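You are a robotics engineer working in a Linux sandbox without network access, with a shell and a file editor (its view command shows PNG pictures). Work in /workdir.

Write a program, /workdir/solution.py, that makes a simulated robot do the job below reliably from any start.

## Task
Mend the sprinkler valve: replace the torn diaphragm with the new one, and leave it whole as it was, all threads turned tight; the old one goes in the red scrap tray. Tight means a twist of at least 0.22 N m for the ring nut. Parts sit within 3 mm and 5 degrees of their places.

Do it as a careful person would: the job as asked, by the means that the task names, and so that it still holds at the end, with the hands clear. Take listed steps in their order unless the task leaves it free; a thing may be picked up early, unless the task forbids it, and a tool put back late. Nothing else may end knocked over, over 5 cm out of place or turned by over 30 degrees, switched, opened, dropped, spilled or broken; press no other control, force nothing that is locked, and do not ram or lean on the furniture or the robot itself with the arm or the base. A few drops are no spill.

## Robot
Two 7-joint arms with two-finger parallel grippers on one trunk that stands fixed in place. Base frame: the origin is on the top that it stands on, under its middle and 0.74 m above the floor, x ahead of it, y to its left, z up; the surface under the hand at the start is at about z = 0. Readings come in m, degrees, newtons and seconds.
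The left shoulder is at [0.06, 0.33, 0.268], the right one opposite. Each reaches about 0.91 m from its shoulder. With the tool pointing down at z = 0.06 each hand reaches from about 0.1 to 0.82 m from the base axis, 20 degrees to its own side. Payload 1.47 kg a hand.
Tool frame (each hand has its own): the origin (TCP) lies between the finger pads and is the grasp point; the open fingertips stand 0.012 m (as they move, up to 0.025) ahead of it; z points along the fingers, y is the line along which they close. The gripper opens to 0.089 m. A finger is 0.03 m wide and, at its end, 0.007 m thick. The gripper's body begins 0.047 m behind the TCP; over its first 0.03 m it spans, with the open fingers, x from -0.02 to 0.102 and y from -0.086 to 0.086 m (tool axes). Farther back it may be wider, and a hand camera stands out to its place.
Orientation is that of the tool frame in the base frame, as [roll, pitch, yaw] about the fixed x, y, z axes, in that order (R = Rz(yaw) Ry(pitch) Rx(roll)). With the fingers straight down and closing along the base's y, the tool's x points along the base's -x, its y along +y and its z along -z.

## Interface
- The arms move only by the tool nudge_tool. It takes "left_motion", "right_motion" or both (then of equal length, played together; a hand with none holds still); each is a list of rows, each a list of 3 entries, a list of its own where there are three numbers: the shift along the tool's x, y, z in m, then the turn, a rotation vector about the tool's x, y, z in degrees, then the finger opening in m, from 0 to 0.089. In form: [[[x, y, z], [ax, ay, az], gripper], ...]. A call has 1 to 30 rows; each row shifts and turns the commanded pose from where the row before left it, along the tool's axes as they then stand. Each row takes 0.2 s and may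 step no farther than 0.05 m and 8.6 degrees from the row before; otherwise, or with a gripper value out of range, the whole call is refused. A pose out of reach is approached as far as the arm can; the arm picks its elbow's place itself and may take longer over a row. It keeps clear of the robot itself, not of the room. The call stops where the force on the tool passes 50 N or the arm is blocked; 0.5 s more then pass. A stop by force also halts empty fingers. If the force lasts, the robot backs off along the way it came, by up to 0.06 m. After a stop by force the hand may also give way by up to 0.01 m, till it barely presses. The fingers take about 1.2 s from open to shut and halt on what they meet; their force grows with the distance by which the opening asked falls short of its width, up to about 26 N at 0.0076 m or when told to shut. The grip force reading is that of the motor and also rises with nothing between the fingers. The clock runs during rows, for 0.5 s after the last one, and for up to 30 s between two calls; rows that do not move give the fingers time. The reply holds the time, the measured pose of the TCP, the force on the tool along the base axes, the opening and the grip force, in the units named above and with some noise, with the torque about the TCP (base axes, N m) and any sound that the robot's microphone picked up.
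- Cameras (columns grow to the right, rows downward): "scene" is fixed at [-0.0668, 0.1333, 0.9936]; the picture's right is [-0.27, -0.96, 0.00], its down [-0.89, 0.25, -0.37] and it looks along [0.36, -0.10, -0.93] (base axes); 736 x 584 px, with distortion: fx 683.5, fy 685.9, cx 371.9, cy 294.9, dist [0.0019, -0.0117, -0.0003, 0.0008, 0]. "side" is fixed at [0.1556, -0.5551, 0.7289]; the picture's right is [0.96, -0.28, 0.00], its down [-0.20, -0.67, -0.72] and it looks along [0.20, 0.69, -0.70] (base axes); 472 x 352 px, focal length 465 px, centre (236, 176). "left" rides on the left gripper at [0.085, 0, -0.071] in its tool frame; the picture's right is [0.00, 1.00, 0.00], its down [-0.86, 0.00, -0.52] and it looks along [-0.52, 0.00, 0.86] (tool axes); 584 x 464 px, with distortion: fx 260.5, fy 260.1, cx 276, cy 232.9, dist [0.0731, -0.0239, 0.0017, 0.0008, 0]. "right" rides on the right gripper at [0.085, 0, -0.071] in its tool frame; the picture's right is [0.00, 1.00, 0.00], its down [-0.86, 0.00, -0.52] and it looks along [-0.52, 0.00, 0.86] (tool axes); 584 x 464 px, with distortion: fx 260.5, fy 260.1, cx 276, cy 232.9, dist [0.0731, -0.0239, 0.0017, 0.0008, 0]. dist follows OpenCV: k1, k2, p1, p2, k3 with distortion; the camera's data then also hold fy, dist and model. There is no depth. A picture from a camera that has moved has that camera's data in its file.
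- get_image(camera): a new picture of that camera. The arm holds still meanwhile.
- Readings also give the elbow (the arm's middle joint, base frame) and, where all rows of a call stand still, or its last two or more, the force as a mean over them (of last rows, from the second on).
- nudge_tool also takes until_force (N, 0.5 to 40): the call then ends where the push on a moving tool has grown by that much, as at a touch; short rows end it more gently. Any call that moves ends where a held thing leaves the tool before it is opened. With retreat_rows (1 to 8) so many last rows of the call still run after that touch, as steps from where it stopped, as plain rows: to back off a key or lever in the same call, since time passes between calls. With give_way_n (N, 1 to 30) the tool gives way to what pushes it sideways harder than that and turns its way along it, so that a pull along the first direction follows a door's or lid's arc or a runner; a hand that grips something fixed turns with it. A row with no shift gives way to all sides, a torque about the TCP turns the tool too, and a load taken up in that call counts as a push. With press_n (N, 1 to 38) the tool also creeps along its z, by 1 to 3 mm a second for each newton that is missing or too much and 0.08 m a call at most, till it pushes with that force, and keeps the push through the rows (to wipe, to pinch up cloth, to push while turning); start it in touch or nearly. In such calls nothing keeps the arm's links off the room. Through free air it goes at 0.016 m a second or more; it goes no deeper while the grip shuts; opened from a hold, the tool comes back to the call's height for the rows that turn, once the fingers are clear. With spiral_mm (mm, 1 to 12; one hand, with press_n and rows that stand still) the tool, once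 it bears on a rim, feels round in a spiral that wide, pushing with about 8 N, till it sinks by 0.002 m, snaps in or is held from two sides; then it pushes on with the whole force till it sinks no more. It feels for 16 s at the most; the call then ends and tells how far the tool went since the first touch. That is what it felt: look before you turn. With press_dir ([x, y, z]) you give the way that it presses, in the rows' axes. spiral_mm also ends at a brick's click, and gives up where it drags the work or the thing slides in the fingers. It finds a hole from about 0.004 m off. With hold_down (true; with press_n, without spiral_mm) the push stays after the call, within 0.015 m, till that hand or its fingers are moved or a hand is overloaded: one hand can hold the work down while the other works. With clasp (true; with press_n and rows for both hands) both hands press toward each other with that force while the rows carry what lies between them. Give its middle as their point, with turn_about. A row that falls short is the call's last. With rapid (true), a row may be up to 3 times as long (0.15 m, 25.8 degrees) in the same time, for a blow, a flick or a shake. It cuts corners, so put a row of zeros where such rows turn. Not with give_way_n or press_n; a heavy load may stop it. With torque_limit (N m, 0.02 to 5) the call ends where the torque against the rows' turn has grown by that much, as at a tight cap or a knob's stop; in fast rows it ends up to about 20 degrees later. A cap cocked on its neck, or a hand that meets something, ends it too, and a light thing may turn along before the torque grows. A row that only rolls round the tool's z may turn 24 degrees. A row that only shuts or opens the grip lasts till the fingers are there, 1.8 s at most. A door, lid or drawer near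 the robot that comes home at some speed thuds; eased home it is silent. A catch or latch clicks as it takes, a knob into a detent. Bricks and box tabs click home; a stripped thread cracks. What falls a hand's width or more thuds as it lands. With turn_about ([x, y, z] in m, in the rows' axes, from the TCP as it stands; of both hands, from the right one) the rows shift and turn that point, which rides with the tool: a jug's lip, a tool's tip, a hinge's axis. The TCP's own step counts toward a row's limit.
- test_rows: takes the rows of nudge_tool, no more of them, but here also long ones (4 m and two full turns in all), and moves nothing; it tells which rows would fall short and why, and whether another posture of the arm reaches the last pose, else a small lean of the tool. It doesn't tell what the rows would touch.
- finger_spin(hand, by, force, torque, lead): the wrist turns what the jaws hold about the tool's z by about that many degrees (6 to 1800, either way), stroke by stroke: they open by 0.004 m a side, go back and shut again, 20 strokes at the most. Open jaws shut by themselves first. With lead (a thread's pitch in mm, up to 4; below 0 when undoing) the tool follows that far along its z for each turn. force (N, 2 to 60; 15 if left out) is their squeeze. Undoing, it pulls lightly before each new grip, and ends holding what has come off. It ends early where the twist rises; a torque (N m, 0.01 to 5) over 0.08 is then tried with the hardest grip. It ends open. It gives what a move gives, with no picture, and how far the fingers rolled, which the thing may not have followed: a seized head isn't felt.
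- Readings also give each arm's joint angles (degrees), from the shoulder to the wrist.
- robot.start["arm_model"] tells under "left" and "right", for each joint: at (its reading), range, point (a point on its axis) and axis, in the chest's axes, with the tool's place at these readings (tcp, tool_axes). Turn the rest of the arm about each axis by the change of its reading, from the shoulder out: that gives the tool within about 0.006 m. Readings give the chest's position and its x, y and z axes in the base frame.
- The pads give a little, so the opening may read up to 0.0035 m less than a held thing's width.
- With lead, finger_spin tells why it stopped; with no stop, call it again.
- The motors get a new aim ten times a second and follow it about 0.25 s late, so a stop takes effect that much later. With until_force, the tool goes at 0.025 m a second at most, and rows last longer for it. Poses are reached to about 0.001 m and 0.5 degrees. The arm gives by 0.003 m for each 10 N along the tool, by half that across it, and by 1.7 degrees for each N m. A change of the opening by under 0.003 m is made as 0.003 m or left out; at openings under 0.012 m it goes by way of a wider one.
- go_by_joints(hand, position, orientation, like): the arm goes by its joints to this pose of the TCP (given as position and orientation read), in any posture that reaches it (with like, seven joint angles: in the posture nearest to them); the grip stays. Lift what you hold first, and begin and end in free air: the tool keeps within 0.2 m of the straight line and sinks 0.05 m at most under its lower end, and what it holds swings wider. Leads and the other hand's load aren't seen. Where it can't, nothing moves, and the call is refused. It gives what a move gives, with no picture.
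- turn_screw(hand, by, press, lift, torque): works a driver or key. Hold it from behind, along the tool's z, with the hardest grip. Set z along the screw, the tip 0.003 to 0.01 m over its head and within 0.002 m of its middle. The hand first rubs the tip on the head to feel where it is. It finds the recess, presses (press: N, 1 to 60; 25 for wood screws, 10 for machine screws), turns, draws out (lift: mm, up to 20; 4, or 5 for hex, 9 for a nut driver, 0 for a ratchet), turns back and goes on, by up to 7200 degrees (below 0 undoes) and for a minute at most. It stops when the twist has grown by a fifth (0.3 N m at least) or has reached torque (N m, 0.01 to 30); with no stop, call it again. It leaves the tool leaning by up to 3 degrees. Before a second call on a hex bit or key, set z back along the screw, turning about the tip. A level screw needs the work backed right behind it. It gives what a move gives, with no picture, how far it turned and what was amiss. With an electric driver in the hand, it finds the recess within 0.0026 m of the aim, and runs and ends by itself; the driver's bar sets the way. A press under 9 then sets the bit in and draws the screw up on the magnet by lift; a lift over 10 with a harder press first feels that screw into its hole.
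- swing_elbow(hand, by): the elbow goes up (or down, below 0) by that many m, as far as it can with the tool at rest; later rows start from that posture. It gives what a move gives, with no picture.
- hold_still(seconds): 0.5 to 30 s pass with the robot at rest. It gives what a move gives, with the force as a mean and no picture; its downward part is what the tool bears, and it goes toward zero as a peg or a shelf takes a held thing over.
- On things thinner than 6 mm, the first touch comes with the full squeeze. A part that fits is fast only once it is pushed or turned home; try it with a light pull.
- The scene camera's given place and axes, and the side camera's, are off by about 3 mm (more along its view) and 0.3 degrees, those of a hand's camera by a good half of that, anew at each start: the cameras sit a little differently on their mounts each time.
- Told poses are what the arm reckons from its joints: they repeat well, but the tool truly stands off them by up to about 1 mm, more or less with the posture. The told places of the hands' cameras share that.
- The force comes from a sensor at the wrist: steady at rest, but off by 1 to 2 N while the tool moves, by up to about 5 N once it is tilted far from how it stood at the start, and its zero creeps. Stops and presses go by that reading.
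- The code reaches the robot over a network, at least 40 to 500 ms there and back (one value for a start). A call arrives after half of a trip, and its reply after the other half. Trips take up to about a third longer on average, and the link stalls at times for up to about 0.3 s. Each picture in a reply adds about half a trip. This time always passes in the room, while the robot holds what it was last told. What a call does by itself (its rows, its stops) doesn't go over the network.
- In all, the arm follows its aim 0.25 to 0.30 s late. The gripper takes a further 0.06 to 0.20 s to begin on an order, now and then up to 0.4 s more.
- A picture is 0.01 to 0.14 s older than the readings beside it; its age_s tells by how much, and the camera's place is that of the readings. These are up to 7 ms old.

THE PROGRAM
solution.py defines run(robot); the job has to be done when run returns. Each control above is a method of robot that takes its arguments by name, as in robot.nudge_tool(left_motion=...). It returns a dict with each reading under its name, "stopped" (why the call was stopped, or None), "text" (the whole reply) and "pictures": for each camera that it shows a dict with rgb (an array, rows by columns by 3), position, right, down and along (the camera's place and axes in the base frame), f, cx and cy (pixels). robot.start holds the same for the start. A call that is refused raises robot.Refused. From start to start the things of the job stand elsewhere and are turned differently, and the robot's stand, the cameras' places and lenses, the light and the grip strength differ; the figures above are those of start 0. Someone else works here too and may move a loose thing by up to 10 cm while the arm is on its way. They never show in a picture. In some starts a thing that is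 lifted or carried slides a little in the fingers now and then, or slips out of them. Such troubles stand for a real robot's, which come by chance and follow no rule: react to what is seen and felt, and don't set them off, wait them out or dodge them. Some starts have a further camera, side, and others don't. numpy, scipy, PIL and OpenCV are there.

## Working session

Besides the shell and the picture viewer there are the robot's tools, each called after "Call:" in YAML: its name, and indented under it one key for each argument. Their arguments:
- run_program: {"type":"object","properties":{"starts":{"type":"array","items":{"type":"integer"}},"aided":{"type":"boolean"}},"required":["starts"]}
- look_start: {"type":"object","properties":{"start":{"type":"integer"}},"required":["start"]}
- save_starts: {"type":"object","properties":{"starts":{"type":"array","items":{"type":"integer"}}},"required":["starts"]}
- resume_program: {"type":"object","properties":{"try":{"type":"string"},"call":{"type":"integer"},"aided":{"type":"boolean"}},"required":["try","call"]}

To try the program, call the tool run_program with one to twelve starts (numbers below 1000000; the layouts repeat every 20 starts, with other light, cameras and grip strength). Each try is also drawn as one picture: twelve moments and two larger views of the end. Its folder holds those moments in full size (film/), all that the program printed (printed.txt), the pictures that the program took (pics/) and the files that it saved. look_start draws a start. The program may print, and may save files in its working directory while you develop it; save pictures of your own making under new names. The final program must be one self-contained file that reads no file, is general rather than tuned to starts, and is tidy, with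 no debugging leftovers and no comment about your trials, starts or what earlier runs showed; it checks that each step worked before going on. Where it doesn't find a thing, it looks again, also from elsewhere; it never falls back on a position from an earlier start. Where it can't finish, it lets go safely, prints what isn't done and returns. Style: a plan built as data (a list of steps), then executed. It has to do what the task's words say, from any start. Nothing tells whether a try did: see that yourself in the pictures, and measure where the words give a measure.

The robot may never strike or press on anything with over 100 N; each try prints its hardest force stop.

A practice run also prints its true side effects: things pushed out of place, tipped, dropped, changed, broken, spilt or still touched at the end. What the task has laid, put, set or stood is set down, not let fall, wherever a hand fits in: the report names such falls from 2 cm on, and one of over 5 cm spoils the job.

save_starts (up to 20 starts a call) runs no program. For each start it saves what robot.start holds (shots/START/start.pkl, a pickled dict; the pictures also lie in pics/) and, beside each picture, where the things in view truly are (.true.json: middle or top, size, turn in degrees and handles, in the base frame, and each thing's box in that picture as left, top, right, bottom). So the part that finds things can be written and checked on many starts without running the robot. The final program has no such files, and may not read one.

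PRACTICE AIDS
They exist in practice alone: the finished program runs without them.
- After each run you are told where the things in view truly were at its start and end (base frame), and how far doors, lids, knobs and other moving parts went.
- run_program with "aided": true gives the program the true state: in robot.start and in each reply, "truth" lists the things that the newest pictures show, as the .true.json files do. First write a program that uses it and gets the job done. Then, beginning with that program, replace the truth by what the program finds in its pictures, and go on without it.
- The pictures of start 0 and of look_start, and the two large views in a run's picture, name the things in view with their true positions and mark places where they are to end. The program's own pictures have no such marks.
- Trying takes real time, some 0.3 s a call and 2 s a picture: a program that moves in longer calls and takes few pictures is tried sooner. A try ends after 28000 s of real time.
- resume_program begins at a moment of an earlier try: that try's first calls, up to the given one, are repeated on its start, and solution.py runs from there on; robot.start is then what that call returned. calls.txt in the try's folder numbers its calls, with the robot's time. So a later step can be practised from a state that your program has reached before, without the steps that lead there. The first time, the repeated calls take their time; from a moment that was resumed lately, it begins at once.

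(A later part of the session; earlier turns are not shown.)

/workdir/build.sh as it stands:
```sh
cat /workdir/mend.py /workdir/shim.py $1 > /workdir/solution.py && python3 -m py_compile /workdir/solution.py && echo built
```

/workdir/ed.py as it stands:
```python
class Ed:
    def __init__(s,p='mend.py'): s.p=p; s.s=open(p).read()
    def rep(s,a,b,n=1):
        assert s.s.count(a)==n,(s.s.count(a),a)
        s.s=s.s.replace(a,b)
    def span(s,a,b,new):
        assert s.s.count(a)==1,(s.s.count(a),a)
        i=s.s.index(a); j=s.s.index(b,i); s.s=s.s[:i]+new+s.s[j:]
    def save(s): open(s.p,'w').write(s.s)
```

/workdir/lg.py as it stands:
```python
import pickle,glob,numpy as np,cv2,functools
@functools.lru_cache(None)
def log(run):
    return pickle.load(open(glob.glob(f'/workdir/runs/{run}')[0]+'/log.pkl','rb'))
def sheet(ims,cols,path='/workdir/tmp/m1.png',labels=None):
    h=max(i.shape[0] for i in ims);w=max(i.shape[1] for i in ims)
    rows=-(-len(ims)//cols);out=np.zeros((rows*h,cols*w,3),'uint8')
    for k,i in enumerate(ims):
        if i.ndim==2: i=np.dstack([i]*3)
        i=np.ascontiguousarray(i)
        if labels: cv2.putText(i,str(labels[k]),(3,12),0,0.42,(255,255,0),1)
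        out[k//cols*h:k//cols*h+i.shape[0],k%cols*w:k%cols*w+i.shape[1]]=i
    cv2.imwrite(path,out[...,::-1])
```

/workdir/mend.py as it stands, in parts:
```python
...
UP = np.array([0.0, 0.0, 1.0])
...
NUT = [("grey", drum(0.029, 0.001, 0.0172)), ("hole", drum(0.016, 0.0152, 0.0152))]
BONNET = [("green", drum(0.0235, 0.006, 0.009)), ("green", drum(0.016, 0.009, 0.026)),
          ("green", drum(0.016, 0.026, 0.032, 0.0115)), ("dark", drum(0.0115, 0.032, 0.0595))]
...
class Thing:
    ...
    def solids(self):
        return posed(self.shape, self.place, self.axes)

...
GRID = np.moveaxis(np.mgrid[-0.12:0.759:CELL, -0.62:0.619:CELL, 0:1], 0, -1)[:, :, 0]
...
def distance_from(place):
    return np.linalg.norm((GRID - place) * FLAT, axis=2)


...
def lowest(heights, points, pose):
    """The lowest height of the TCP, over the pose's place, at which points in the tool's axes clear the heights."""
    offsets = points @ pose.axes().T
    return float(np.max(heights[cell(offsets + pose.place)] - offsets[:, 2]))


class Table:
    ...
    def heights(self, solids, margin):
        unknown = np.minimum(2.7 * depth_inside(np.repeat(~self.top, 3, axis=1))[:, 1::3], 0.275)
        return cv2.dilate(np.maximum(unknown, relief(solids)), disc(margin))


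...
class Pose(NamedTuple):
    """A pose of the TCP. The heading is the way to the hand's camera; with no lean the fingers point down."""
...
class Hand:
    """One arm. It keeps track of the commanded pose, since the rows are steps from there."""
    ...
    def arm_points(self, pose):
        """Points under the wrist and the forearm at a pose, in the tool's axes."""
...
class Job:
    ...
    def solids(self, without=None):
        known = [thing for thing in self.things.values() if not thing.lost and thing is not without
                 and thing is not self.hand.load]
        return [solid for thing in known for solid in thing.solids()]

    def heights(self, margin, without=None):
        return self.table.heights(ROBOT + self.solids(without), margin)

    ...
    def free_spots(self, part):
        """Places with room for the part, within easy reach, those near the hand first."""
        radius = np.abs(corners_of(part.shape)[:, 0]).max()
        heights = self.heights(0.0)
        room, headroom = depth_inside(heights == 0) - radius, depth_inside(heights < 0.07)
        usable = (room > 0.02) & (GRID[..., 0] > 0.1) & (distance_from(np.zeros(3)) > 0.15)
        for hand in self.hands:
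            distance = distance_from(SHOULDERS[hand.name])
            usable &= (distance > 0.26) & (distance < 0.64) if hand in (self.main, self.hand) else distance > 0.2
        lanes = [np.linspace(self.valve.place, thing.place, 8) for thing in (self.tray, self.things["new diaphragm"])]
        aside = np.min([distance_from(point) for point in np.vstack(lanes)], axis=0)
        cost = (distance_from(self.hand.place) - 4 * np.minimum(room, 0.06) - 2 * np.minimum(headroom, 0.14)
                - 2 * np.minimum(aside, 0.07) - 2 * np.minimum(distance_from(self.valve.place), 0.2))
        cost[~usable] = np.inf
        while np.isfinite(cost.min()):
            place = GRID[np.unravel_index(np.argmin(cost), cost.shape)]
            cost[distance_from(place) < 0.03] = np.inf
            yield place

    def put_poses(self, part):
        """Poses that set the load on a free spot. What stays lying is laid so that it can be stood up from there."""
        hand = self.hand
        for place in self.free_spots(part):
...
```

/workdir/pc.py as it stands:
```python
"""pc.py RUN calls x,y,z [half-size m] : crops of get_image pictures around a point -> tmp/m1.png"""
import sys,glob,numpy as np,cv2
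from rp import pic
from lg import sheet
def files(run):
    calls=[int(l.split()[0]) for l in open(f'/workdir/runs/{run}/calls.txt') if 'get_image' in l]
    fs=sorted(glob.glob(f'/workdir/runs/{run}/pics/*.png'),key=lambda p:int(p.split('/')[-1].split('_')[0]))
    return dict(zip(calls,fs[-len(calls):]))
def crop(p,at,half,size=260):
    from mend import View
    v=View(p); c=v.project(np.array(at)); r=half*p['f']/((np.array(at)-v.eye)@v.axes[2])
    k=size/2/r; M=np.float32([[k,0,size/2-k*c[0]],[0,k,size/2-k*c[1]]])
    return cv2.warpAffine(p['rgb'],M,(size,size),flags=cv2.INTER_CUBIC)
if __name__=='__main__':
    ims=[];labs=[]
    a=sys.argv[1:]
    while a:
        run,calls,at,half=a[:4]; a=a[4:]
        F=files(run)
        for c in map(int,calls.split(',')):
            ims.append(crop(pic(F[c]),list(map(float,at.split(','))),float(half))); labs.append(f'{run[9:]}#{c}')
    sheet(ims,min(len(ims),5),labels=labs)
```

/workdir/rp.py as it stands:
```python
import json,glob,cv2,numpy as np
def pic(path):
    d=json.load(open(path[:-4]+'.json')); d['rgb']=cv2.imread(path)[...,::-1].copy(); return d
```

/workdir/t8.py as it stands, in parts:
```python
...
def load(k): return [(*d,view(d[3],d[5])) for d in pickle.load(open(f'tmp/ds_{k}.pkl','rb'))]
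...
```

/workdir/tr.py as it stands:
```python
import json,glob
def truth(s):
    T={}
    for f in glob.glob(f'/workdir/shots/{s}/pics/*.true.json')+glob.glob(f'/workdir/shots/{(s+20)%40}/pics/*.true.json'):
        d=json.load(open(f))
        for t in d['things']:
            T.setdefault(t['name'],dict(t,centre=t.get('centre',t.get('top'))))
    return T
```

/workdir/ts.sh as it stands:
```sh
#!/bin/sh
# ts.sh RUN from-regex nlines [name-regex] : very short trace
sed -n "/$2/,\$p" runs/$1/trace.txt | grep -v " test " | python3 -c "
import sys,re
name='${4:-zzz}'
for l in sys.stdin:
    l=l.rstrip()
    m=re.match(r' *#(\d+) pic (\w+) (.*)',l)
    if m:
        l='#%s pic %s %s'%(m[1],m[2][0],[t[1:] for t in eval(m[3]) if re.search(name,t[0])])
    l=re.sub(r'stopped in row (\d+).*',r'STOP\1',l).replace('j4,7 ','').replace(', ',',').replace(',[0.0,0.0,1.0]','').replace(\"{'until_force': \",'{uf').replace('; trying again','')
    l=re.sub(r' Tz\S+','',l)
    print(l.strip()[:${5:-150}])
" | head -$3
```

Call:
run_program:
  starts: [52,53,54,55,56,57,58,59,61,63,70,77]

```text
start 52: the program ran to its end; ended at 389 s after 204 calls; force stops 0; side effects: none; picture: runs/030_start52/film.png
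truly, at the start (base frame, m): new diaphragm middle [0.327, 0.154, 0.014], turned -153.0 degrees; valve bonnet middle [0.23, 0.22, 0.107], turned -90.0 degrees; ring nut middle [0.23, 0.22, 0.082], turned -90.0 degrees; red scrap tray top [0.29, -0.05, 0.004], turned -90.0 degrees; leaflet middle [0.513, 0.301, 0.133], turned -86.0 degrees; red scrap tray middle [0.29, -0.05, 0.013], turned -90.0 degrees
truly, at the end (base frame, m): new diaphragm middle [0.23, 0.221, 0.084], turned -154.0 degrees; valve bonnet middle [0.23, 0.22, 0.107], turned -92.0 degrees; ring nut middle [0.23, 0.22, 0.082], turned -141.0 degrees; torn diaphragm middle [0.29, -0.051, 0.018], turned -89.0 degrees; red scrap tray top [0.29, -0.05, 0.004], turned -90.0 degrees; leaflet middle [0.513, 0.301, 0.133], turned -86.0 degrees; red scrap tray middle [0.29, -0.05, 0.013], turned -90.0 degrees
insert new diaphragm: it is not where it was; trying again
insert spring: it is not where it was; trying again
The valve is mended and tight, and the torn diaphragm is in the scrap tray.

start 53: the program ran to its end; ended at 425 s after 184 calls; force stops 0; side effects: none; picture: runs/030_start53/film.png
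truly, at the start (base frame, m): new diaphragm middle [0.212, -0.009, 0.014], turned 147.0 degrees; valve bonnet middle [0.38, 0.12, 0.107], turned -90.0 degrees; ring nut middle [0.38, 0.12, 0.082], turned -90.0 degrees; red scrap tray top [0.282, -0.142, 0.004], turned -131.0 degrees; leaflet middle [0.607, 0.096, 0.133], turned -106.0 degrees; red scrap tray middle [0.282, -0.142, 0.013], turned -131.0 degrees
truly, at the end (base frame, m): new diaphragm middle [0.379, 0.12, 0.084], turned 148.0 degrees; valve bonnet middle [0.38, 0.12, 0.107], turned -90.0 degrees; ring nut middle [0.38, 0.12, 0.082], turned 77.0 degrees; torn diaphragm middle [0.282, -0.143, 0.018], turned -106.0 degrees; red scrap tray top [0.282, -0.142, 0.004], turned -131.0 degrees; leaflet middle [0.607, 0.096, 0.133], turned -106.0 degrees; red scrap tray middle [0.282, -0.142, 0.013], turned -131.0 degrees
insert spring: it is not where it was; trying again
The valve is mended and tight, and the torn diaphragm is in the scrap tray.

start 54: the program ran to its end; ended at 503 s after 262 calls; force stops 0; side effects: none; picture: runs/030_start54/film.png
truly, at the start (base frame, m): new diaphragm middle [0.289, -0.11, 0.014], turned -34.0 degrees; valve bonnet middle [0.33, 0.12, 0.107], turned -90.0 degrees; ring nut middle [0.33, 0.12, 0.082], turned -90.0 degrees; red scrap tray top [0.39, -0.15, 0.004], turned -90.0 degrees; leaflet middle [0.541, 0.233, 0.133], turned -91.0 degrees; red scrap tray middle [0.39, -0.15, 0.013], turned -90.0 degrees
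truly, at the end (base frame, m): new diaphragm middle [0.33, 0.121, 0.084], turned -34.0 degrees; valve bonnet middle [0.331, 0.12, 0.107], turned -84.0 degrees; ring nut middle [0.33, 0.12, 0.082], turned 24.0 degrees; torn diaphragm middle [0.391, -0.148, 0.018], turned -87.0 degrees; red scrap tray top [0.391, -0.15, 0.004], turned -90.0 degrees; leaflet middle [0.541, 0.233, 0.133], turned -91.0 degrees; red scrap tray middle [0.391, -0.15, 0.013], turned -90.0 degrees
set aside spring: it slipped out of the fingers; trying again
insert new diaphragm: it is not where it was; trying again
insert spring: it has to be taken anew, straight and by the main hand; trying again
screw on ring nut: it did not sink into its seat; trying again
The valve is mended and tight, and the torn diaphragm is in the scrap tray.

start 55: the program ran to its end; ended at 417 s after 176 calls; force stops 0; side effects: none; picture: runs/030_start55/film.png
truly, at the start (base frame, m): new diaphragm middle [0.147, 0.031, 0.014], turned 69.0 degrees; valve bonnet middle [0.23, 0.07, 0.107], turned -90.0 degrees; ring nut middle [0.23, 0.07, 0.082], turned -90.0 degrees; red scrap tray top [0.186, -0.182, 0.004], turned -153.0 degrees; leaflet middle [0.472, -0.028, 0.133], turned -100.0 degrees; red scrap tray middle [0.186, -0.182, 0.013], turned -153.0 degrees
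truly, at the end (base frame, m): new diaphragm middle [0.23, 0.07, 0.084], turned 70.0 degrees; valve bonnet middle [0.23, 0.07, 0.107], turned -91.0 degrees; ring nut middle [0.23, 0.07, 0.082], turned 132.0 degrees; torn diaphragm middle [0.185, -0.182, 0.018], turned -90.0 degrees; red scrap tray top [0.186, -0.182, 0.004], turned -153.0 degrees; leaflet middle [0.472, -0.028, 0.133], turned -100.0 degrees; red scrap tray middle [0.186, -0.182, 0.013], turned -153.0 degrees
The valve is mended and tight, and the torn diaphragm is in the scrap tray.

start 56: the program ran to its end; ended at 547 s after 236 calls; force stops 0; side effects: none; picture: runs/030_start56/film.png
truly, at the start (base frame, m): new diaphragm middle [0.128, -0.024, 0.014], turned 162.0 degrees; valve bonnet middle [0.33, 0.12, 0.107], turned -90.0 degrees; ring nut middle [0.33, 0.12, 0.082], turned -90.0 degrees; red scrap tray top [0.279, -0.174, 0.004], turned 150.0 degrees; red scrap tray middle [0.279, -0.174, 0.013], turned 150.0 degrees; leaflet middle [0.575, 0.032, 0.133], turned -93.0 degrees
truly, at the end (base frame, m): new diaphragm middle [0.33, 0.12, 0.084], turned 163.0 degrees; valve bonnet middle [0.33, 0.12, 0.107], turned -90.0 degrees; ring nut middle [0.33, 0.12, 0.082], turned 61.0 degrees; torn diaphragm middle [0.28, -0.174, 0.018], turned -90.0 degrees; red scrap tray top [0.279, -0.174, 0.004], turned 150.0 degrees; leaflet middle [0.575, 0.032, 0.133], turned -93.0 degrees; red scrap tray middle [0.279, -0.174, 0.013], turned 150.0 degrees
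insert new diaphragm: it slipped out of the fingers; trying again
insert new diaphragm: it has to be taken anew, straight and by the main hand; trying again
screw on ring nut: it did not sink into its seat; trying again
The valve is mended and tight, and the torn diaphragm is in the scrap tray.

start 57: the program ran to its end; ended at 528 s after 249 calls; force stops 0; side effects: none; picture: runs/030_start57/film.png
truly, at the start (base frame, m): new diaphragm middle [0.061, -0.209, 0.014], turned 3.0 degrees; valve bonnet middle [0.18, 0.07, 0.107], turned -90.0 degrees; ring nut middle [0.18, 0.07, 0.082], turned -90.0 degrees; red scrap tray top [0.24, -0.2, 0.004], turned -90.0 degrees; leaflet middle [0.391, 0.101, 0.133], turned -96.0 degrees; red scrap tray middle [0.24, -0.2, 0.013], turned -90.0 degrees
truly, at the end (base frame, m): new diaphragm middle [0.18, 0.07, 0.084], turned 168.0 degrees; valve bonnet middle [0.18, 0.07, 0.107], turned -90.0 degrees; ring nut middle [0.18, 0.07, 0.082], turned 134.0 degrees; torn diaphragm middle [0.24, -0.198, 0.018], turned -90.0 degrees; red scrap tray top [0.24, -0.2, 0.004], turned -90.0 degrees; leaflet middle [0.391, 0.101, 0.133], turned -96.0 degrees; red scrap tray middle [0.24, -0.2, 0.013], turned -90.0 degrees
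insert new diaphragm: it is not where it was; trying again
insert new diaphragm: the arm did not get where it was sent; trying again
insert new diaphragm: it has to be taken anew, straight and by the main hand; trying again
insert new diaphragm: it has to be taken anew, straight and by the main hand; trying again
insert new diaphragm: it has to be taken anew, straight and by the main hand; trying again
The valve is mended and tight, and the torn diaphragm is in the scrap tray.

start 58: the program ran to its end; ended at 440 s after 207 calls; force stops 0; side effects: none; picture: runs/030_start58/film.png
truly, at the start (base frame, m): new diaphragm middle [0.316, 0.018, 0.014], turned 141.0 degrees; valve bonnet middle [0.23, 0.07, 0.107], turned -90.0 degrees; ring nut middle [0.23, 0.07, 0.082], turned -90.0 degrees; red scrap tray top [0.29, -0.2, 0.004], turned -90.0 degrees; leaflet middle [0.494, 0.038, 0.133], turned -80.0 degrees; red scrap tray middle [0.29, -0.2, 0.013], turned -90.0 degrees
truly, at the end (base frame, m): valve bonnet middle [0.23, 0.07, 0.107], turned -89.0 degrees; ring nut middle [0.23, 0.07, 0.082], turned 71.0 degrees; torn diaphragm middle [0.291, -0.2, 0.018], turned -90.0 degrees; red scrap tray top [0.29, -0.2, 0.004], turned -90.0 degrees; leaflet middle [0.494, 0.038, 0.133], turned -80.0 degrees; red scrap tray middle [0.29, -0.2, 0.013], turned -90.0 degrees
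screw on ring nut: it did not sink into its seat; trying again
The valve is mended and tight, and the torn diaphragm is in the scrap tray.

start 59: the program ran to its end; ended at 452 s after 183 calls; force stops 0; side effects: none; picture: runs/030_start59/film.png
truly, at the start (base frame, m): new diaphragm middle [0.369, -0.095, 0.014], turned 77.0 degrees; valve bonnet middle [0.28, 0.07, 0.107], turned -90.0 degrees; ring nut middle [0.28, 0.07, 0.082], turned -90.0 degrees; red scrap tray top [0.172, -0.125, 0.004], turned -45.0 degrees; leaflet middle [0.538, 0.144, 0.133], turned -89.0 degrees; red scrap tray middle [0.172, -0.125, 0.013], turned -45.0 degrees
truly, at the end (base frame, m): new diaphragm middle [0.28, 0.07, 0.084], turned 76.0 degrees; valve bonnet middle [0.28, 0.07, 0.107], turned -90.0 degrees; ring nut middle [0.28, 0.07, 0.082], turned 131.0 degrees; torn diaphragm middle [0.173, -0.124, 0.018], turned -90.0 degrees; red scrap tray top [0.172, -0.125, 0.004], turned -45.0 degrees; leaflet middle [0.538, 0.144, 0.133], turned -89.0 degrees; red scrap tray middle [0.172, -0.125, 0.013], turned -45.0 degrees
insert spring: it is not where it was; trying again
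The valve is mended and tight, and the torn diaphragm is in the scrap tray.

start 61: the program ran to its end; ended at 413 s after 200 calls; force stops 0; side effects: none; picture: runs/030_start61/film.png
truly, at the start (base frame, m): new diaphragm middle [0.081, -0.055, 0.014], turned 25.0 degrees; valve bonnet middle [0.23, 0.02, 0.107], turned -90.0 degrees; ring nut middle [0.23, 0.02, 0.082], turned -90.0 degrees; red scrap tray top [0.29, -0.25, 0.004], turned -90.0 degrees; red scrap tray middle [0.29, -0.25, 0.013], turned -90.0 degrees; leaflet middle [0.461, 0.127, 0.133], turned -91.0 degrees
truly, at the end (base frame, m): new diaphragm middle [0.23, 0.02, 0.084], turned 25.0 degrees; valve bonnet middle [0.23, 0.02, 0.107], turned -91.0 degrees; ring nut middle [0.23, 0.02, 0.082], turned 81.0 degrees; torn diaphragm middle [0.291, -0.25, 0.018], turned -87.0 degrees; red scrap tray top [0.29, -0.25, 0.004], turned -90.0 degrees; leaflet middle [0.461, 0.127, 0.133], turned -91.0 degrees; red scrap tray middle [0.29, -0.25, 0.013], turned -90.0 degrees
insert new diaphragm: it has to be taken anew, straight and by the main hand; trying again
The valve is mended and tight, and the torn diaphragm is in the scrap tray.

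start 63: the program ran to its end; ended at 573 s after 328 calls; force stops 0; side effects: none; picture: runs/030_start63/film.png
truly, at the start (base frame, m): new diaphragm middle [0.126, -0.197, 0.014], turned 17.0 degrees; valve bonnet middle [0.23, 0.12, 0.107], turned -90.0 degrees; ring nut middle [0.23, 0.12, 0.082], turned -90.0 degrees; red scrap tray top [0.127, 0.087, 0.004], turned -96.0 degrees; leaflet middle [0.464, 0.17, 0.133], turned -94.0 degrees
truly, at the end (base frame, m): new diaphragm middle [0.229, 0.12, 0.084], turned 16.0 degrees; valve bonnet middle [0.231, 0.12, 0.107], turned -166.0 degrees; ring nut middle [0.23, 0.12, 0.082], turned 75.0 degrees; torn diaphragm middle [0.127, 0.087, 0.018], turned -90.0 degrees; red scrap tray top [0.127, 0.087, 0.004], turned -96.0 degrees; red scrap tray middle [0.127, 0.087, 0.013], turned -96.0 degrees; leaflet middle [0.464, 0.17, 0.133], turned -94.0 degrees
scrap torn diaphragm: the tray is not where it was; trying again
insert new diaphragm: it has to be taken anew, straight and by the main hand; trying again
insert bonnet: it slipped out of the fingers; trying again
insert bonnet: the fingers did not get hold of it; trying again
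insert bonnet: it has to be taken anew, straight and by the main hand; trying again
insert bonnet: it has to be taken anew, straight and by the main hand; trying again
The valve is mended and tight, and the torn diaphragm is in the scrap tray.

start 70: the program ran to its end; ended at 459 s after 202 calls; force stops 0; side effects: none; picture: runs/030_start70/film.png
truly, at the start (base frame, m): new diaphragm middle [0.089, -0.048, 0.014], turned 15.0 degrees; valve bonnet middle [0.23, 0.17, 0.107], turned -90.0 degrees; ring nut middle [0.23, 0.17, 0.082], turned -90.0 degrees; red scrap tray top [0.202, -0.103, 0.004], turned 90.0 degrees; leaflet middle [0.453, 0.2, 0.133], turned -76.0 degrees
truly, at the end (base frame, m): new diaphragm middle [0.23, 0.17, 0.084], turned 15.0 degrees; valve bonnet middle [0.23, 0.17, 0.107], turned -90.0 degrees; ring nut middle [0.23, 0.17, 0.082], turned 117.0 degrees; torn diaphragm middle [0.203, -0.102, 0.018], turned -91.0 degrees; red scrap tray top [0.202, -0.103, 0.004], turned 90.0 degrees; leaflet middle [0.453, 0.2, 0.133], turned -76.0 degrees; red scrap tray middle [0.202, -0.103, 0.013], turned 90.0 degrees
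insert new diaphragm: it has to be taken anew, straight and by the main hand; trying again
The valve is mended and tight, and the torn diaphragm is in the scrap tray.

start 77: the program ran to its end; ended at 550 s after 268 calls; force stops 0; side effects: none; picture: runs/030_start77/film.png
truly, at the start (base frame, m): new diaphragm middle [0.061, -0.209, 0.014], turned 3.0 degrees; valve bonnet middle [0.18, 0.07, 0.107], turned -90.0 degrees; ring nut middle [0.18, 0.07, 0.082], turned -90.0 degrees; red scrap tray top [0.24, -0.2, 0.004], turned -90.0 degrees; leaflet middle [0.391, 0.101, 0.133], turned -96.0 degrees; red scrap tray middle [0.24, -0.2, 0.013], turned -90.0 degrees
truly, at the end (base frame, m): new diaphragm middle [0.18, 0.069, 0.084], turned -178.0 degrees; valve bonnet middle [0.181, 0.07, 0.107], turned -90.0 degrees; ring nut middle [0.18, 0.07, 0.082], turned 61.0 degrees; torn diaphragm middle [0.24, -0.198, 0.018], turned -105.0 degrees; red scrap tray top [0.24, -0.2, 0.004], turned -90.0 degrees; leaflet middle [0.391, 0.101, 0.133], turned -96.0 degrees; red scrap tray middle [0.24, -0.2, 0.013], turned -90.0 degrees
insert new diaphragm: it is not where it was; trying again
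insert new diaphragm: the arm did not get where it was sent; trying again
insert new diaphragm: it has to be taken anew, straight and by the main hand; trying again
insert new diaphragm: it has to be taken anew, straight and by the main hand; trying again
insert new diaphragm: it has to be taken anew, straight and by the main hand; trying again
The valve is mended and tight, and the torn diaphragm is in the scrap tray.
```

```bash
cd /workdir; for d in runs/029_* runs/030_*; do echo -n "$d: "; grep "'by': 60" $d/trace.txt | sed -E "s/.*p\[[^]]*, ([0-9.]+)\] w.*Tz(\S+) j4,7 \[[^]]*\]/z \1 Tz \2/" | cut -c1-230 | tr '\n' '|'; echo; done | cut -c1-260 | head -8; echo; sh ts.sh 030_start57 "STEP ('insert', 'new" 75 zz 150 2>/dev/null | grep -v "search\|pic"
```

```text
runs/029_start40: z 0.0981 Tz -0.01 the twist at the wrist rose to the torque asked for ['fingers rolled: 0.0', 'strokes: 2']|
runs/029_start41: z 0.0974 Tz 0.02 the twist at the wrist rose to the torque asked for ['fingers rolled: 1.0', 'strokes: 2']|
runs/029_start42: z 0.0975 Tz -0.01 the twist at the wrist rose to the torque asked for ['fingers rolled: 1.0', 'strokes: 2']|
runs/029_start43: z 0.0979 Tz 0.01 the twist at the wrist rose to the torque asked for ['fingers rolled: 1.0', 'strokes: 2']|
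runs/029_start44: z 0.0981 Tz 0.01 the twist at the wrist rose to the torque asked for ['fingers rolled: 2.0', 'strokes: 2']|
runs/029_start45: z 0.0976 Tz 0.00 the twist at the wrist rose to the torque asked for ['fingers rolled: 10.0', 'strokes: 2']|
runs/029_start46: z 0.098 Tz 0.00 the twist at the wrist rose to the torque asked for ['fingers rolled: 0.0', 'strokes: 2']|
runs/029_start47: z 0.0975 Tz -0.02 the twist at the wrist rose to the torque asked for ['fingers rolled: 1.0', 'strokes: 2']|

STEP ('insert','new diaphragm') call 91 t 223.6
#105 t233 l 12r  p[0.0767,-0.2049,0.0924] w0.0259 F[-0.2,0.7,0.2] [126,116]
approach ('left',[0.0767,-0.2055,0.0374],49,137,20)
spot ('new diaphragm',True,[0.0612,-0.2073,0.0])
insert new diaphragm: it is not where it was
#108 t236 l 10r  p[0.0669,-0.2066,0.0902] w0.0259 F[0.0,0.2,0.1] [118,145]
insert new diaphragm: the arm did not get where it was sent
#109 t240 l 14r {uf6} p[0.1021,-0.2041,0.0916] w0.0259 F[-0.3,0.4,0.2] [124,117]
#126 t249 l 7r  p[0.0676,-0.2,0.0922] w0.0259 F[-0.2,0.5,0.1] [127,117]
approach ('left',[0.0669,-0.2008,0.0374],49,138,20)
spot ('new diaphragm',True,[0.0612,-0.2076,0.0])
#128 t253 l 15r {uf5} p[0.066,-0.2015,0.037] w0.0259 F[-0.2,0.3,0.3] [127,115]
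fit Q0.57 [0.0615,-0.2076,0.0] shift [0.3,-0.0,0.0]
#130 t256 l 1r  p[0.0662,-0.2018,0.0374] w0.0084 F[-0.1,0.4,0.2] [127,115]
#131 t257 l 3r {uf40} p[0.0661,-0.2012,0.0523] w0.0084 F[-0.2,0.5,0.0] [127,115]
#133 t265 l 30r  p[0.3576,-0.237,0.0666] w0.0084 F[0.6,0.3,-0.2] [74,-56]
approach ('left',[0.3578,-0.2362,0.0376],-146,-84,20.0)
#134 t268 l 26r {uf4} p[0.3572,-0.2365,0.0374] w0.0084 F[0.6,0.2,0.6] [74,-55] STOP14
lower ('gap -0.2','xy err',[-0.6,-0.3],'foot',[5.7,0.0,37.7])
#135 t270 l 1r  p[0.3574,-0.2365,0.0374] w0.0259 F[1.0,0.3,0.0] [74,-55]
#136 t272 l 4r  p[0.3574,-0.2364,0.0821] w0.0259 F[0.6,0.5,-0.5] [74,-57]
spot ('new diaphragm',True,[0.3639,-0.2316,0.0])
insert new diaphragm: it has to be taken anew,straight and by the main hand
#139 t275 l 6r  p[0.3573,-0.2366,0.092] w0.0259 F[0.7,0.2,-0.2] [73,-57]
approach ('left',[0.3569,-0.2364,0.0374],-146,-84,20)
spot ('new diaphragm',True,[0.3643,-0.2316,0.0])
#141 t280 l 15r {uf5} p[0.3569,-0.2366,0.0371] w0.0259 F[1.0,0.2,0.1] [74,-55]
fit Q0.59 [0.3637,-0.2318,0.0] shift [-0.5,-0.2,0.0]
#143 t282 l 1r  p[0.357,-0.2365,0.0373] w0.0084 F[1.0,0.1,0.2] [74,-55]
#144 t284 l 3r {uf40} p[0.3571,-0.2362,0.0524] w0.0084 F[0.8,0.4,-0.2] [75,-56]
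#146 t286 l 6r  p[0.3648,-0.2326,0.066] w0.0084 F[0.8,0.2,-0.2] [75,-57]
approach ('left',[0.3648,-0.2328,0.0375],-146,-85,20.0)
#147 t290 l 26r {uf4} p[0.3651,-0.2331,0.0371] w0.0084 F[0.9,0.3,0.4] [75,-56] STOP14
lower ('gap -0.4','xy err',[0.3,-0.3],'foot',[4.6,0.0,38.0])
#148 t291 l 1r  p[0.3651,-0.2331,0.037] w0.0259 F[0.9,0.5,0.2] [75,-56]
#149 t293 l 4r  p[0.3648,-0.233,0.0827] w0.0265 F[1.0,0.3,-0.2] [74,-58]
spot ('new diaphragm',True,[0.3719,-0.2284,0.0])
insert new diaphragm: it has to be taken anew,straight and by the main hand
#152 t296 l 6r  p[0.3647,-0.233,0.0913] w0.0259 F[0.9,0.2,-0.3] [74,-58]
approach ('left',[0.3648,-0.2331,0.0374],-146,-85,20)
spot ('new diaphragm',True,[0.372,-0.2282,0.0])
#154 t301 l 15r {uf5} p[0.3653,-0.2334,0.0383] w0.0259 F[1.1,0.3,0.0] [74,-56]
fit Q0.60 [0.3715,-0.2285,0.0] shift [-0.5,-0.2,0.0]
#156 t304 l 1r  p[0.3653,-0.2335,0.0386] w0.0084 F[1.1,0.1,-0.1] [74,-56]
#157 t305 l 3r {uf40} p[0.3644,-0.2333,0.0542] w0.0084 F[0.7,0.3,-0.2] [74,-57]
#159 t308 l 6r  p[0.3568,-0.2366,0.0672] w0.0084 F[0.8,0.2,0.0] [74,-56]
approach ('left',[0.3567,-0.2369,0.0387],-146,-84,20.0)
#160 t312 l 26r {uf4} p[0.3567,-0.2375,0.0383] w0.0084 F[1.1,0.6,0.2] [74,-55] STOP14
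lower ('gap -0.4','xy err',[-0.0,-0.6],'foot',[4.9,0.0,39.2])
#161 t313 l 1r  p[0.3568,-0.2375,0.0383] w0.0259 F[1.3,0.3,-0.1] [74,-55]
#162 t315 l 3r  p[0.3568,-0.2367,0.0834] w0.0259 F[1.0,0.5,-0.3] [74,-57]
spot ('new diaphragm',True,[0.3639,-0.2326,0.0])
insert new diaphragm: it has to be taken anew,straight and by the main hand
#165 t319 l 8r  p[0.3642,-0.2324,0.0892] w0.0265 F[0.3,0.5,0.1] [80,-68]
approach ('left',[0.3639,-0.2326,0.0389],-146,-85,0)
spot ('new diaphragm',True,[0.3638,-0.2326,0.0])
```

```bash
cd /workdir && sed -n "/STEP ('insert', 'new/,\$p" runs/030_start57/trace.txt | sed -n '1,75p' | grep -n " test \|approach\|anew\|#108\|#109" | cut -c1-260 | awk '{k=substr($0,index($0,"left")); if(k!=p) print; p=k}' | head -40; grep -c crack runs/029_*/trace.txt runs/030_*/trace.txt | grep -v ":0"; grep -h -i "sound\|thud\|click" runs/029_*/trace.txt runs/030_*/trace.txt | sed -E 's/.*\] +(stopped[^[]*)?//' | sort | uniq -c | sort -rn | head
```

```text
2:      #92 test left hand would fall short: row 14, 15 (row 14: the arm would meet the other arm; short by 0.013 m and 1.0 degrees; no clear posture reaches the last pose from here; it d
3:      #93 test left hand would fall short: row 17, 18, 19 (row 17: the arm would meet the other arm; short by 0.004 m and 0.0 degrees; no clear posture reaches the last pose from here; 
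4:      #94 test left hand would fall short: row 10, 11 (row 10: the arm would meet the other arm; short by 0.003 m and 0.0 degrees; no clear posture reaches the last pose from here; it d
5:      #95 test left hand would fall short: row 11, 12, 13, 14, 15, 16, 17, 18, 19, 20, 21, 22 (row 11: the arm would meet the robot's body; short by 0.004 m and 7.0 degrees; no clear po
6:      #96 test left hand would fall short: row 12, 13, 14, 15, 16, 17, 18, 19, 20, 21, 22 (row 12: the arm would meet the robot's body; short by 0.007 m and 11.0 degrees; no clear postu
7:      #97 test left hand would fall short: row 19, 20, 21 (row 19: the arm would meet the other arm; short by 0.017 m and 0.0 degrees; no clear posture reaches the last pose from here; 
8:      #98 test left hand would fall short: row 14, 15 (row 14: the arm would meet the other arm; short by 0.013 m and 0.0 degrees; no clear posture reaches the last pose from here; it d
9:      #99 test left hand would fall short: row 18, 19 (row 18: the arm would meet the other arm; short by 0.013 m and 0.0 degrees; no clear posture reaches the last pose from here; it d
11:      #101 test left hand would fall short: row 11, 12, 13, 14, 15, 16, 17, 18, 19, 20, 21 (row 11: the arm would meet the robot's body; short by 0.004 m and 7.0 degrees; no clear postur
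12:      #102 test left hand would fall short: row 12, 13, 14, 15, 16, 17, 18, 19, 20, 21, 22 (row 12: the arm would meet the robot's body; short by 0.008 m and 11.0 degrees; no clear postu
13:      #103 test left hand would fall short: row 19, 20 (row 19: the arm would meet the other arm; short by 0.028 m and 0.0 degrees; no clear posture reaches the last pose from here; it d
15:    approach ('left', [0.0767, -0.2055, 0.0374], 49, 137, 20)
20:      #108 t236 l 10r  p[0.0669, -0.2066, 0.0902] w0.0259 F[0.0, 0.2, 0.1] Tz0.00 j4,7 [118, 145]  
22:      #109 t240 l 14r {'until_force': 6} p[0.1021, -0.2041, 0.0916] w0.0259 F[-0.3, 0.4, 0.2] Tz0.02 j4,7 [124, 117]  
23:      #110 test left hand would fall short: row 6, 7, 8, 9, 10, 11, 12, 13, 14, 15, 16, 17, 18, 19 (row 6: the arm would meet the other arm; short by 0.002 m and 17.0 degrees; no clear p
24:      #111 test left hand would fall short: row 12, 13, 14, 15, 16, 17, 18, 19, 20, 21, 22 (row 12: the arm would meet the robot's body; short by 0.004 m and 7.0 degrees; no clear postur
25:      #112 test left hand would fall short: row 11, 12, 13, 14, 15, 16, 17, 18, 19, 20, 21, 22 (row 11: the arm would meet the robot's body; short by 0.011 m and 21.0 degrees; no clear p
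26:      #113 test left hand would fall short: row 10, 11, 12, 13, 14, 15, 17 (row 10: the arm would meet the other arm; short by 0.003 m and 7.0 degrees; no clear posture reaches the last 
27:      #114 test left hand would fall short: row 13, 14, 15, 16, 17 (row 13: the arm would meet the other arm; short by 0.009 m and 4.0 degrees; no clear posture reaches the last pose fro
28:      #115 test left hand would fall short: row 15, 16, 17, 18 (row 15: the arm would meet the other arm; short by 0.033 m and 0.0 degrees; no clear posture reaches the last pose from he
29:      #116 test left hand would fall short: row 8, 9, 10, 11, 12, 13, 14, 15, 16, 17, 18, 19, 20 (row 8: the arm would meet the other arm; short by 0.002 m and 7.0 degrees; no clear post
30:      #117 test left hand would fall short: row 14, 15, 16, 17, 18, 19 (row 14: the arm would meet the robot's body; short by 0.011 m and 10.0 degrees; no clear posture reaches the last 
31:      #118 test left hand would fall short: row 16, 17, 18, 19, 20 (row 16: the arm would meet the robot's body; short by 0.034 m and 0.0 degrees; no clear posture reaches the last pose 
32:      #119 test left hand would fall short: row 7, 8, 9, 10, 11, 12, 13, 14, 15, 16, 17, 18, 19, 20, 21 (row 7: the arm would meet the other arm; short by 0.002 m and 15.0 degrees; no cl
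33:      #120 test left hand would fall short: row 12, 13, 14, 15, 16, 17, 18, 19, 20 (row 12: the arm would meet the robot's body; short by 0.008 m and 10.0 degrees; no clear posture reach
34:      #121 test left hand would fall short: row 19, 20, 21 (row 19: the arm would meet the other arm; short by 0.033 m and 0.0 degrees; no clear posture reaches the last pose from here; 
35:      #122 test left hand would fall short: row 7, 8, 9, 10, 11, 12, 13, 14, 15, 16, 17, 18, 19, 20, 21, 22 (row 7: the arm would meet the other arm; short by 0.002 m and 14.0 degrees; n
36:      #123 test left hand would fall short: row 12, 13, 14, 15, 16, 17, 18, 19, 20, 21 (row 12: the arm would meet the robot's body; short by 0.006 m and 8.0 degrees; no clear posture re
37:      #124 test left hand would fall short: row 20, 21 (row 20: the arm would meet the other arm; short by 0.033 m and 0.0 degrees; no clear posture reaches the last pose from here; it d
39:    approach ('left', [0.0669, -0.2008, 0.0374], 49, 138, 20)
49:    approach ('left', [0.3578, -0.2362, 0.0376], -146, -84, 20.0)
57:insert new diaphragm: it has to be taken anew, straight and by the main hand; trying again
59:    approach ('left', [0.3569, -0.2364, 0.0374], -146, -84, 20)
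69:    approach ('left', [0.3648, -0.2328, 0.0375], -146, -85, 20.0)
```

View /workdir/runs/030_start57/map_scrap.png

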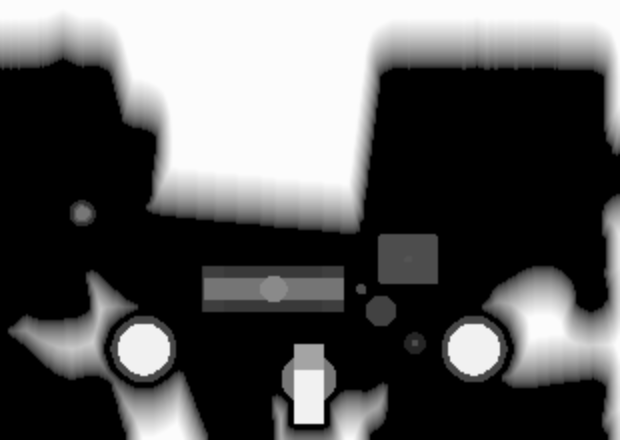

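```bash
cd /workdir && cp mend.py old_mend_030.py && cat t14.py | head -60
```

```text
import pickle,sys,time,numpy as np
from mend import *
from lg import sheet
from tr import truth
class R:
    Refused=KeyError
ims=[]
for s in range(20):
    r=R(); r.start=pickle.load(open(f'shots/{s}/start.pkl','rb')); j=Job(r); v=View(r.start['pictures']['scene']); t=time.time()
    W=[j.valve,j.tray,j.things['new diaphragm']]
    ok=[j.spot(x,v) for x in W]; j.put_valve_at(j.valve.place)
    j.main=j.hand=j.hands[s%20 in(10,12)]
    S=[]
    for n in('ring nut','bonnet','spring'):
        p=j.things[n]; j.hand.load=p; j.hand.place=j.valve.place; pl=next(j.free_spots(p)); p.place=pl; p.seated=False; j.hand.load=None; S.append(pl[:2].round(2).tolist())
    print(s,ok,[round(h.pose.heading) for h in j.hands],S,round(time.time()-t,1))
    ims.append(np.uint8(255*np.sqrt(j.heights(0.0)/.28))[::-1,::-1][40:,25:-25])
sheet(ims,5)
```

```bash
cd /workdir && python3 t14.py > tmp/t14_old.txt 2>&1; cat > e28.py <<'E'
from ed import Ed
e=Ed()
e.rep('''        cost[~usable] = np.inf
        while np.isfinite(cost.min()):
            place = GRID[np.unravel_index(np.argmin(cost), cost.shape)]
            cost[distance_from(place) < 0.03] = np.inf
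            yield place
''','''        cost[~usable] = np.inf
        obstacles = self.table.heights(self.solids(), 0.008)
        while np.isfinite(cost.min()):
            place = GRID[np.unravel_index(np.argmin(cost), cost.shape)]
            cost[distance_from(place) < 0.03] = np.inf
            straight = Pose(place + 0.03 * UP, 0.0)     # as the main hand will take it again
            if lowest(obstacles, self.main.arm_points(straight), straight) < straight.place[2]:
                yield place
''')
e.save()
E
python3 e28.py && python3 t14.py > tmp/t14_new.txt 2>&1; diff <(sed -E 's/ [0-9.]+$//' tmp/t14_old.txt) <(sed -E 's/ [0-9.]+$//' tmp/t14_new.txt); wc -l tmp/t14_new.txt; tail -3 tmp/t14_new.txt
```

```text
18c18
< 17 [True, True, True] [-180, 180] [[0.39, -0.22], [0.14, -0.14], [0.34, 0.46]]
---
> 17 [True, True, True] [-180, 180] [[0.34, 0.46], [0.14, -0.14], [0.19, -0.11]]
20 tmp/t14_new.txt
17 [True, True, True] [-180, 180] [[0.34, 0.46], [0.14, -0.14], [0.19, -0.11]] 1.3
18 [True, True, True] [-180, 180] [[0.15, -0.15], [0.32, 0.35], [0.35, -0.07]] 1.5
19 [True, True, True] [-180, 180] [[0.32, -0.2], [0.32, 0.29], [0.3, -0.12]] 2.2
```

```bash
cd /workdir; python3 pc.py 022_start24 67,127,129 0.428,0.345,0.03 0.045 022_start24 8,12 0.23,0.07,0.11 0.045
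```

```text
(no output)
```

View /workdir/tmp/m1.png

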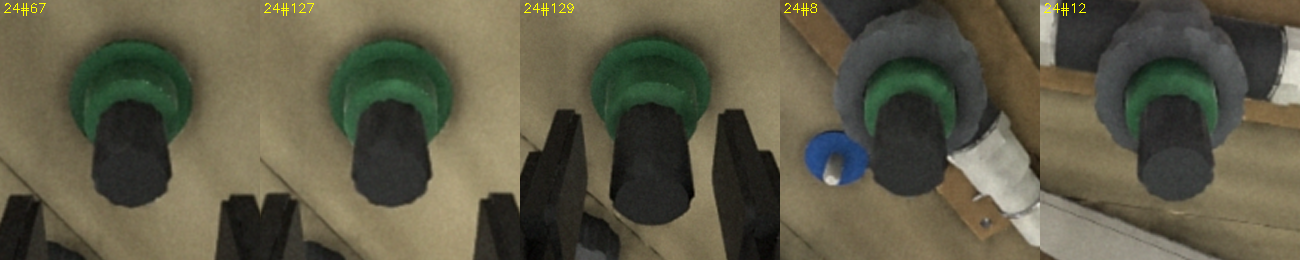

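```bash
cd /workdir && cat > inject2.py <<'E'


# ---- practice only: pretend that a part refuses its seat three times
_lower = Hand.lower
_count = {}
def _lower2(self, goal, beyond=0.03):
    if beyond == 0.008 and self.load.shape is (BONNET if self.robot.start['left_position'][1] > 0.25 else NUT):
        _count[0] = _count.get(0, 0) + 1
        if _count[0] <= 3:
            return 0.04
    return _lower(self, goal, beyond)
Hand.lower = _lower2
E
sh build.sh inject2.py; python3 - <<'E'
import pickle
for s in range(20):
    print(s, pickle.load(open(f'/workdir/shots/{s}/start.pkl','rb'))['left_position'][1], end='; ')
E
```

```text
built
0 0.2049; 1 0.0974; 2 0.2536; 3 0.2648; 4 0.1963; 5 0.2664; 6 0.228; 7 0.3992; 8 0.0813; 9 0.1818; 10 0.3612; 11 0.1155; 12 0.4581; 13 0.211; 14 0.21; 15 0.1709; 16 0.2176; 17 0.1278; 18 0.1453; 19 0.1519; 
```

Call:
run_program:
  starts: [5,17]
  aided: true

```text
start 5: the program ran to its end; ended at 541 s after 272 calls; force stops 0; side effects: none; picture: runs/031_start5/film.png
truly, at the start (base frame, m): new diaphragm middle [0.184, -0.094, 0.014], turned 170.0 degrees; valve bonnet middle [0.38, 0.12, 0.107], turned -90.0 degrees; ring nut middle [0.38, 0.12, 0.082], turned -90.0 degrees; red scrap tray top [0.4, -0.074, 0.004], turned 8.0 degrees; leaflet middle [0.604, 0.171, 0.133], turned -85.0 degrees; red scrap tray middle [0.4, -0.074, 0.013], turned 8.0 degrees
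truly, at the end (base frame, m): new diaphragm middle [0.38, 0.12, 0.084], turned 170.0 degrees; valve bonnet middle [0.38, 0.12, 0.107], turned -89.0 degrees; ring nut middle [0.38, 0.12, 0.082], turned 118.0 degrees; torn diaphragm middle [0.4, -0.074, 0.018], turned -90.0 degrees; red scrap tray top [0.4, -0.074, 0.004], turned 8.0 degrees; leaflet middle [0.604, 0.171, 0.133], turned -85.0 degrees; red scrap tray middle [0.4, -0.074, 0.013], turned 8.0 degrees
insert bonnet: it did not sink into its seat; trying again
insert bonnet: it did not sink into its seat; trying again
insert bonnet: it did not sink into its seat; trying again
The valve is mended and tight, and the torn diaphragm is in the scrap tray.

start 17: the program ran to its end; ended at 662 s after 323 calls; force stops 0; side effects: none; picture: runs/031_start17/film.png
truly, at the start (base frame, m): new diaphragm middle [0.061, -0.209, 0.014], turned 3.0 degrees; valve bonnet middle [0.18, 0.07, 0.107], turned -90.0 degrees; ring nut middle [0.18, 0.07, 0.082], turned -90.0 degrees; red scrap tray top [0.24, -0.2, 0.004], turned -90.0 degrees; leaflet middle [0.391, 0.101, 0.133], turned -96.0 degrees; red scrap tray middle [0.24, -0.2, 0.013], turned -90.0 degrees
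truly, at the end (base frame, m): new diaphragm middle [0.18, 0.07, 0.084], turned 168.0 degrees; valve bonnet middle [0.181, 0.07, 0.107], turned -89.0 degrees; ring nut middle [0.18, 0.07, 0.082], turned 75.0 degrees; torn diaphragm middle [0.24, -0.2, 0.018], turned -90.0 degrees; red scrap tray top [0.24, -0.201, 0.004], turned -90.0 degrees; leaflet middle [0.391, 0.101, 0.133], turned -96.0 degrees; red scrap tray middle [0.24, -0.201, 0.013], turned -90.0 degrees
insert new diaphragm: it is not where it was; trying again
insert new diaphragm: the arm did not get where it was sent; trying again
insert new diaphragm: it has to be taken anew, straight and by the main hand; trying again
screw on ring nut: it did not sink into its seat; trying again
screw on ring nut: it did not sink into its seat; trying again
screw on ring nut: it did not sink into its seat; trying again
The valve is mended and tight, and the torn diaphragm is in the scrap tray.
```

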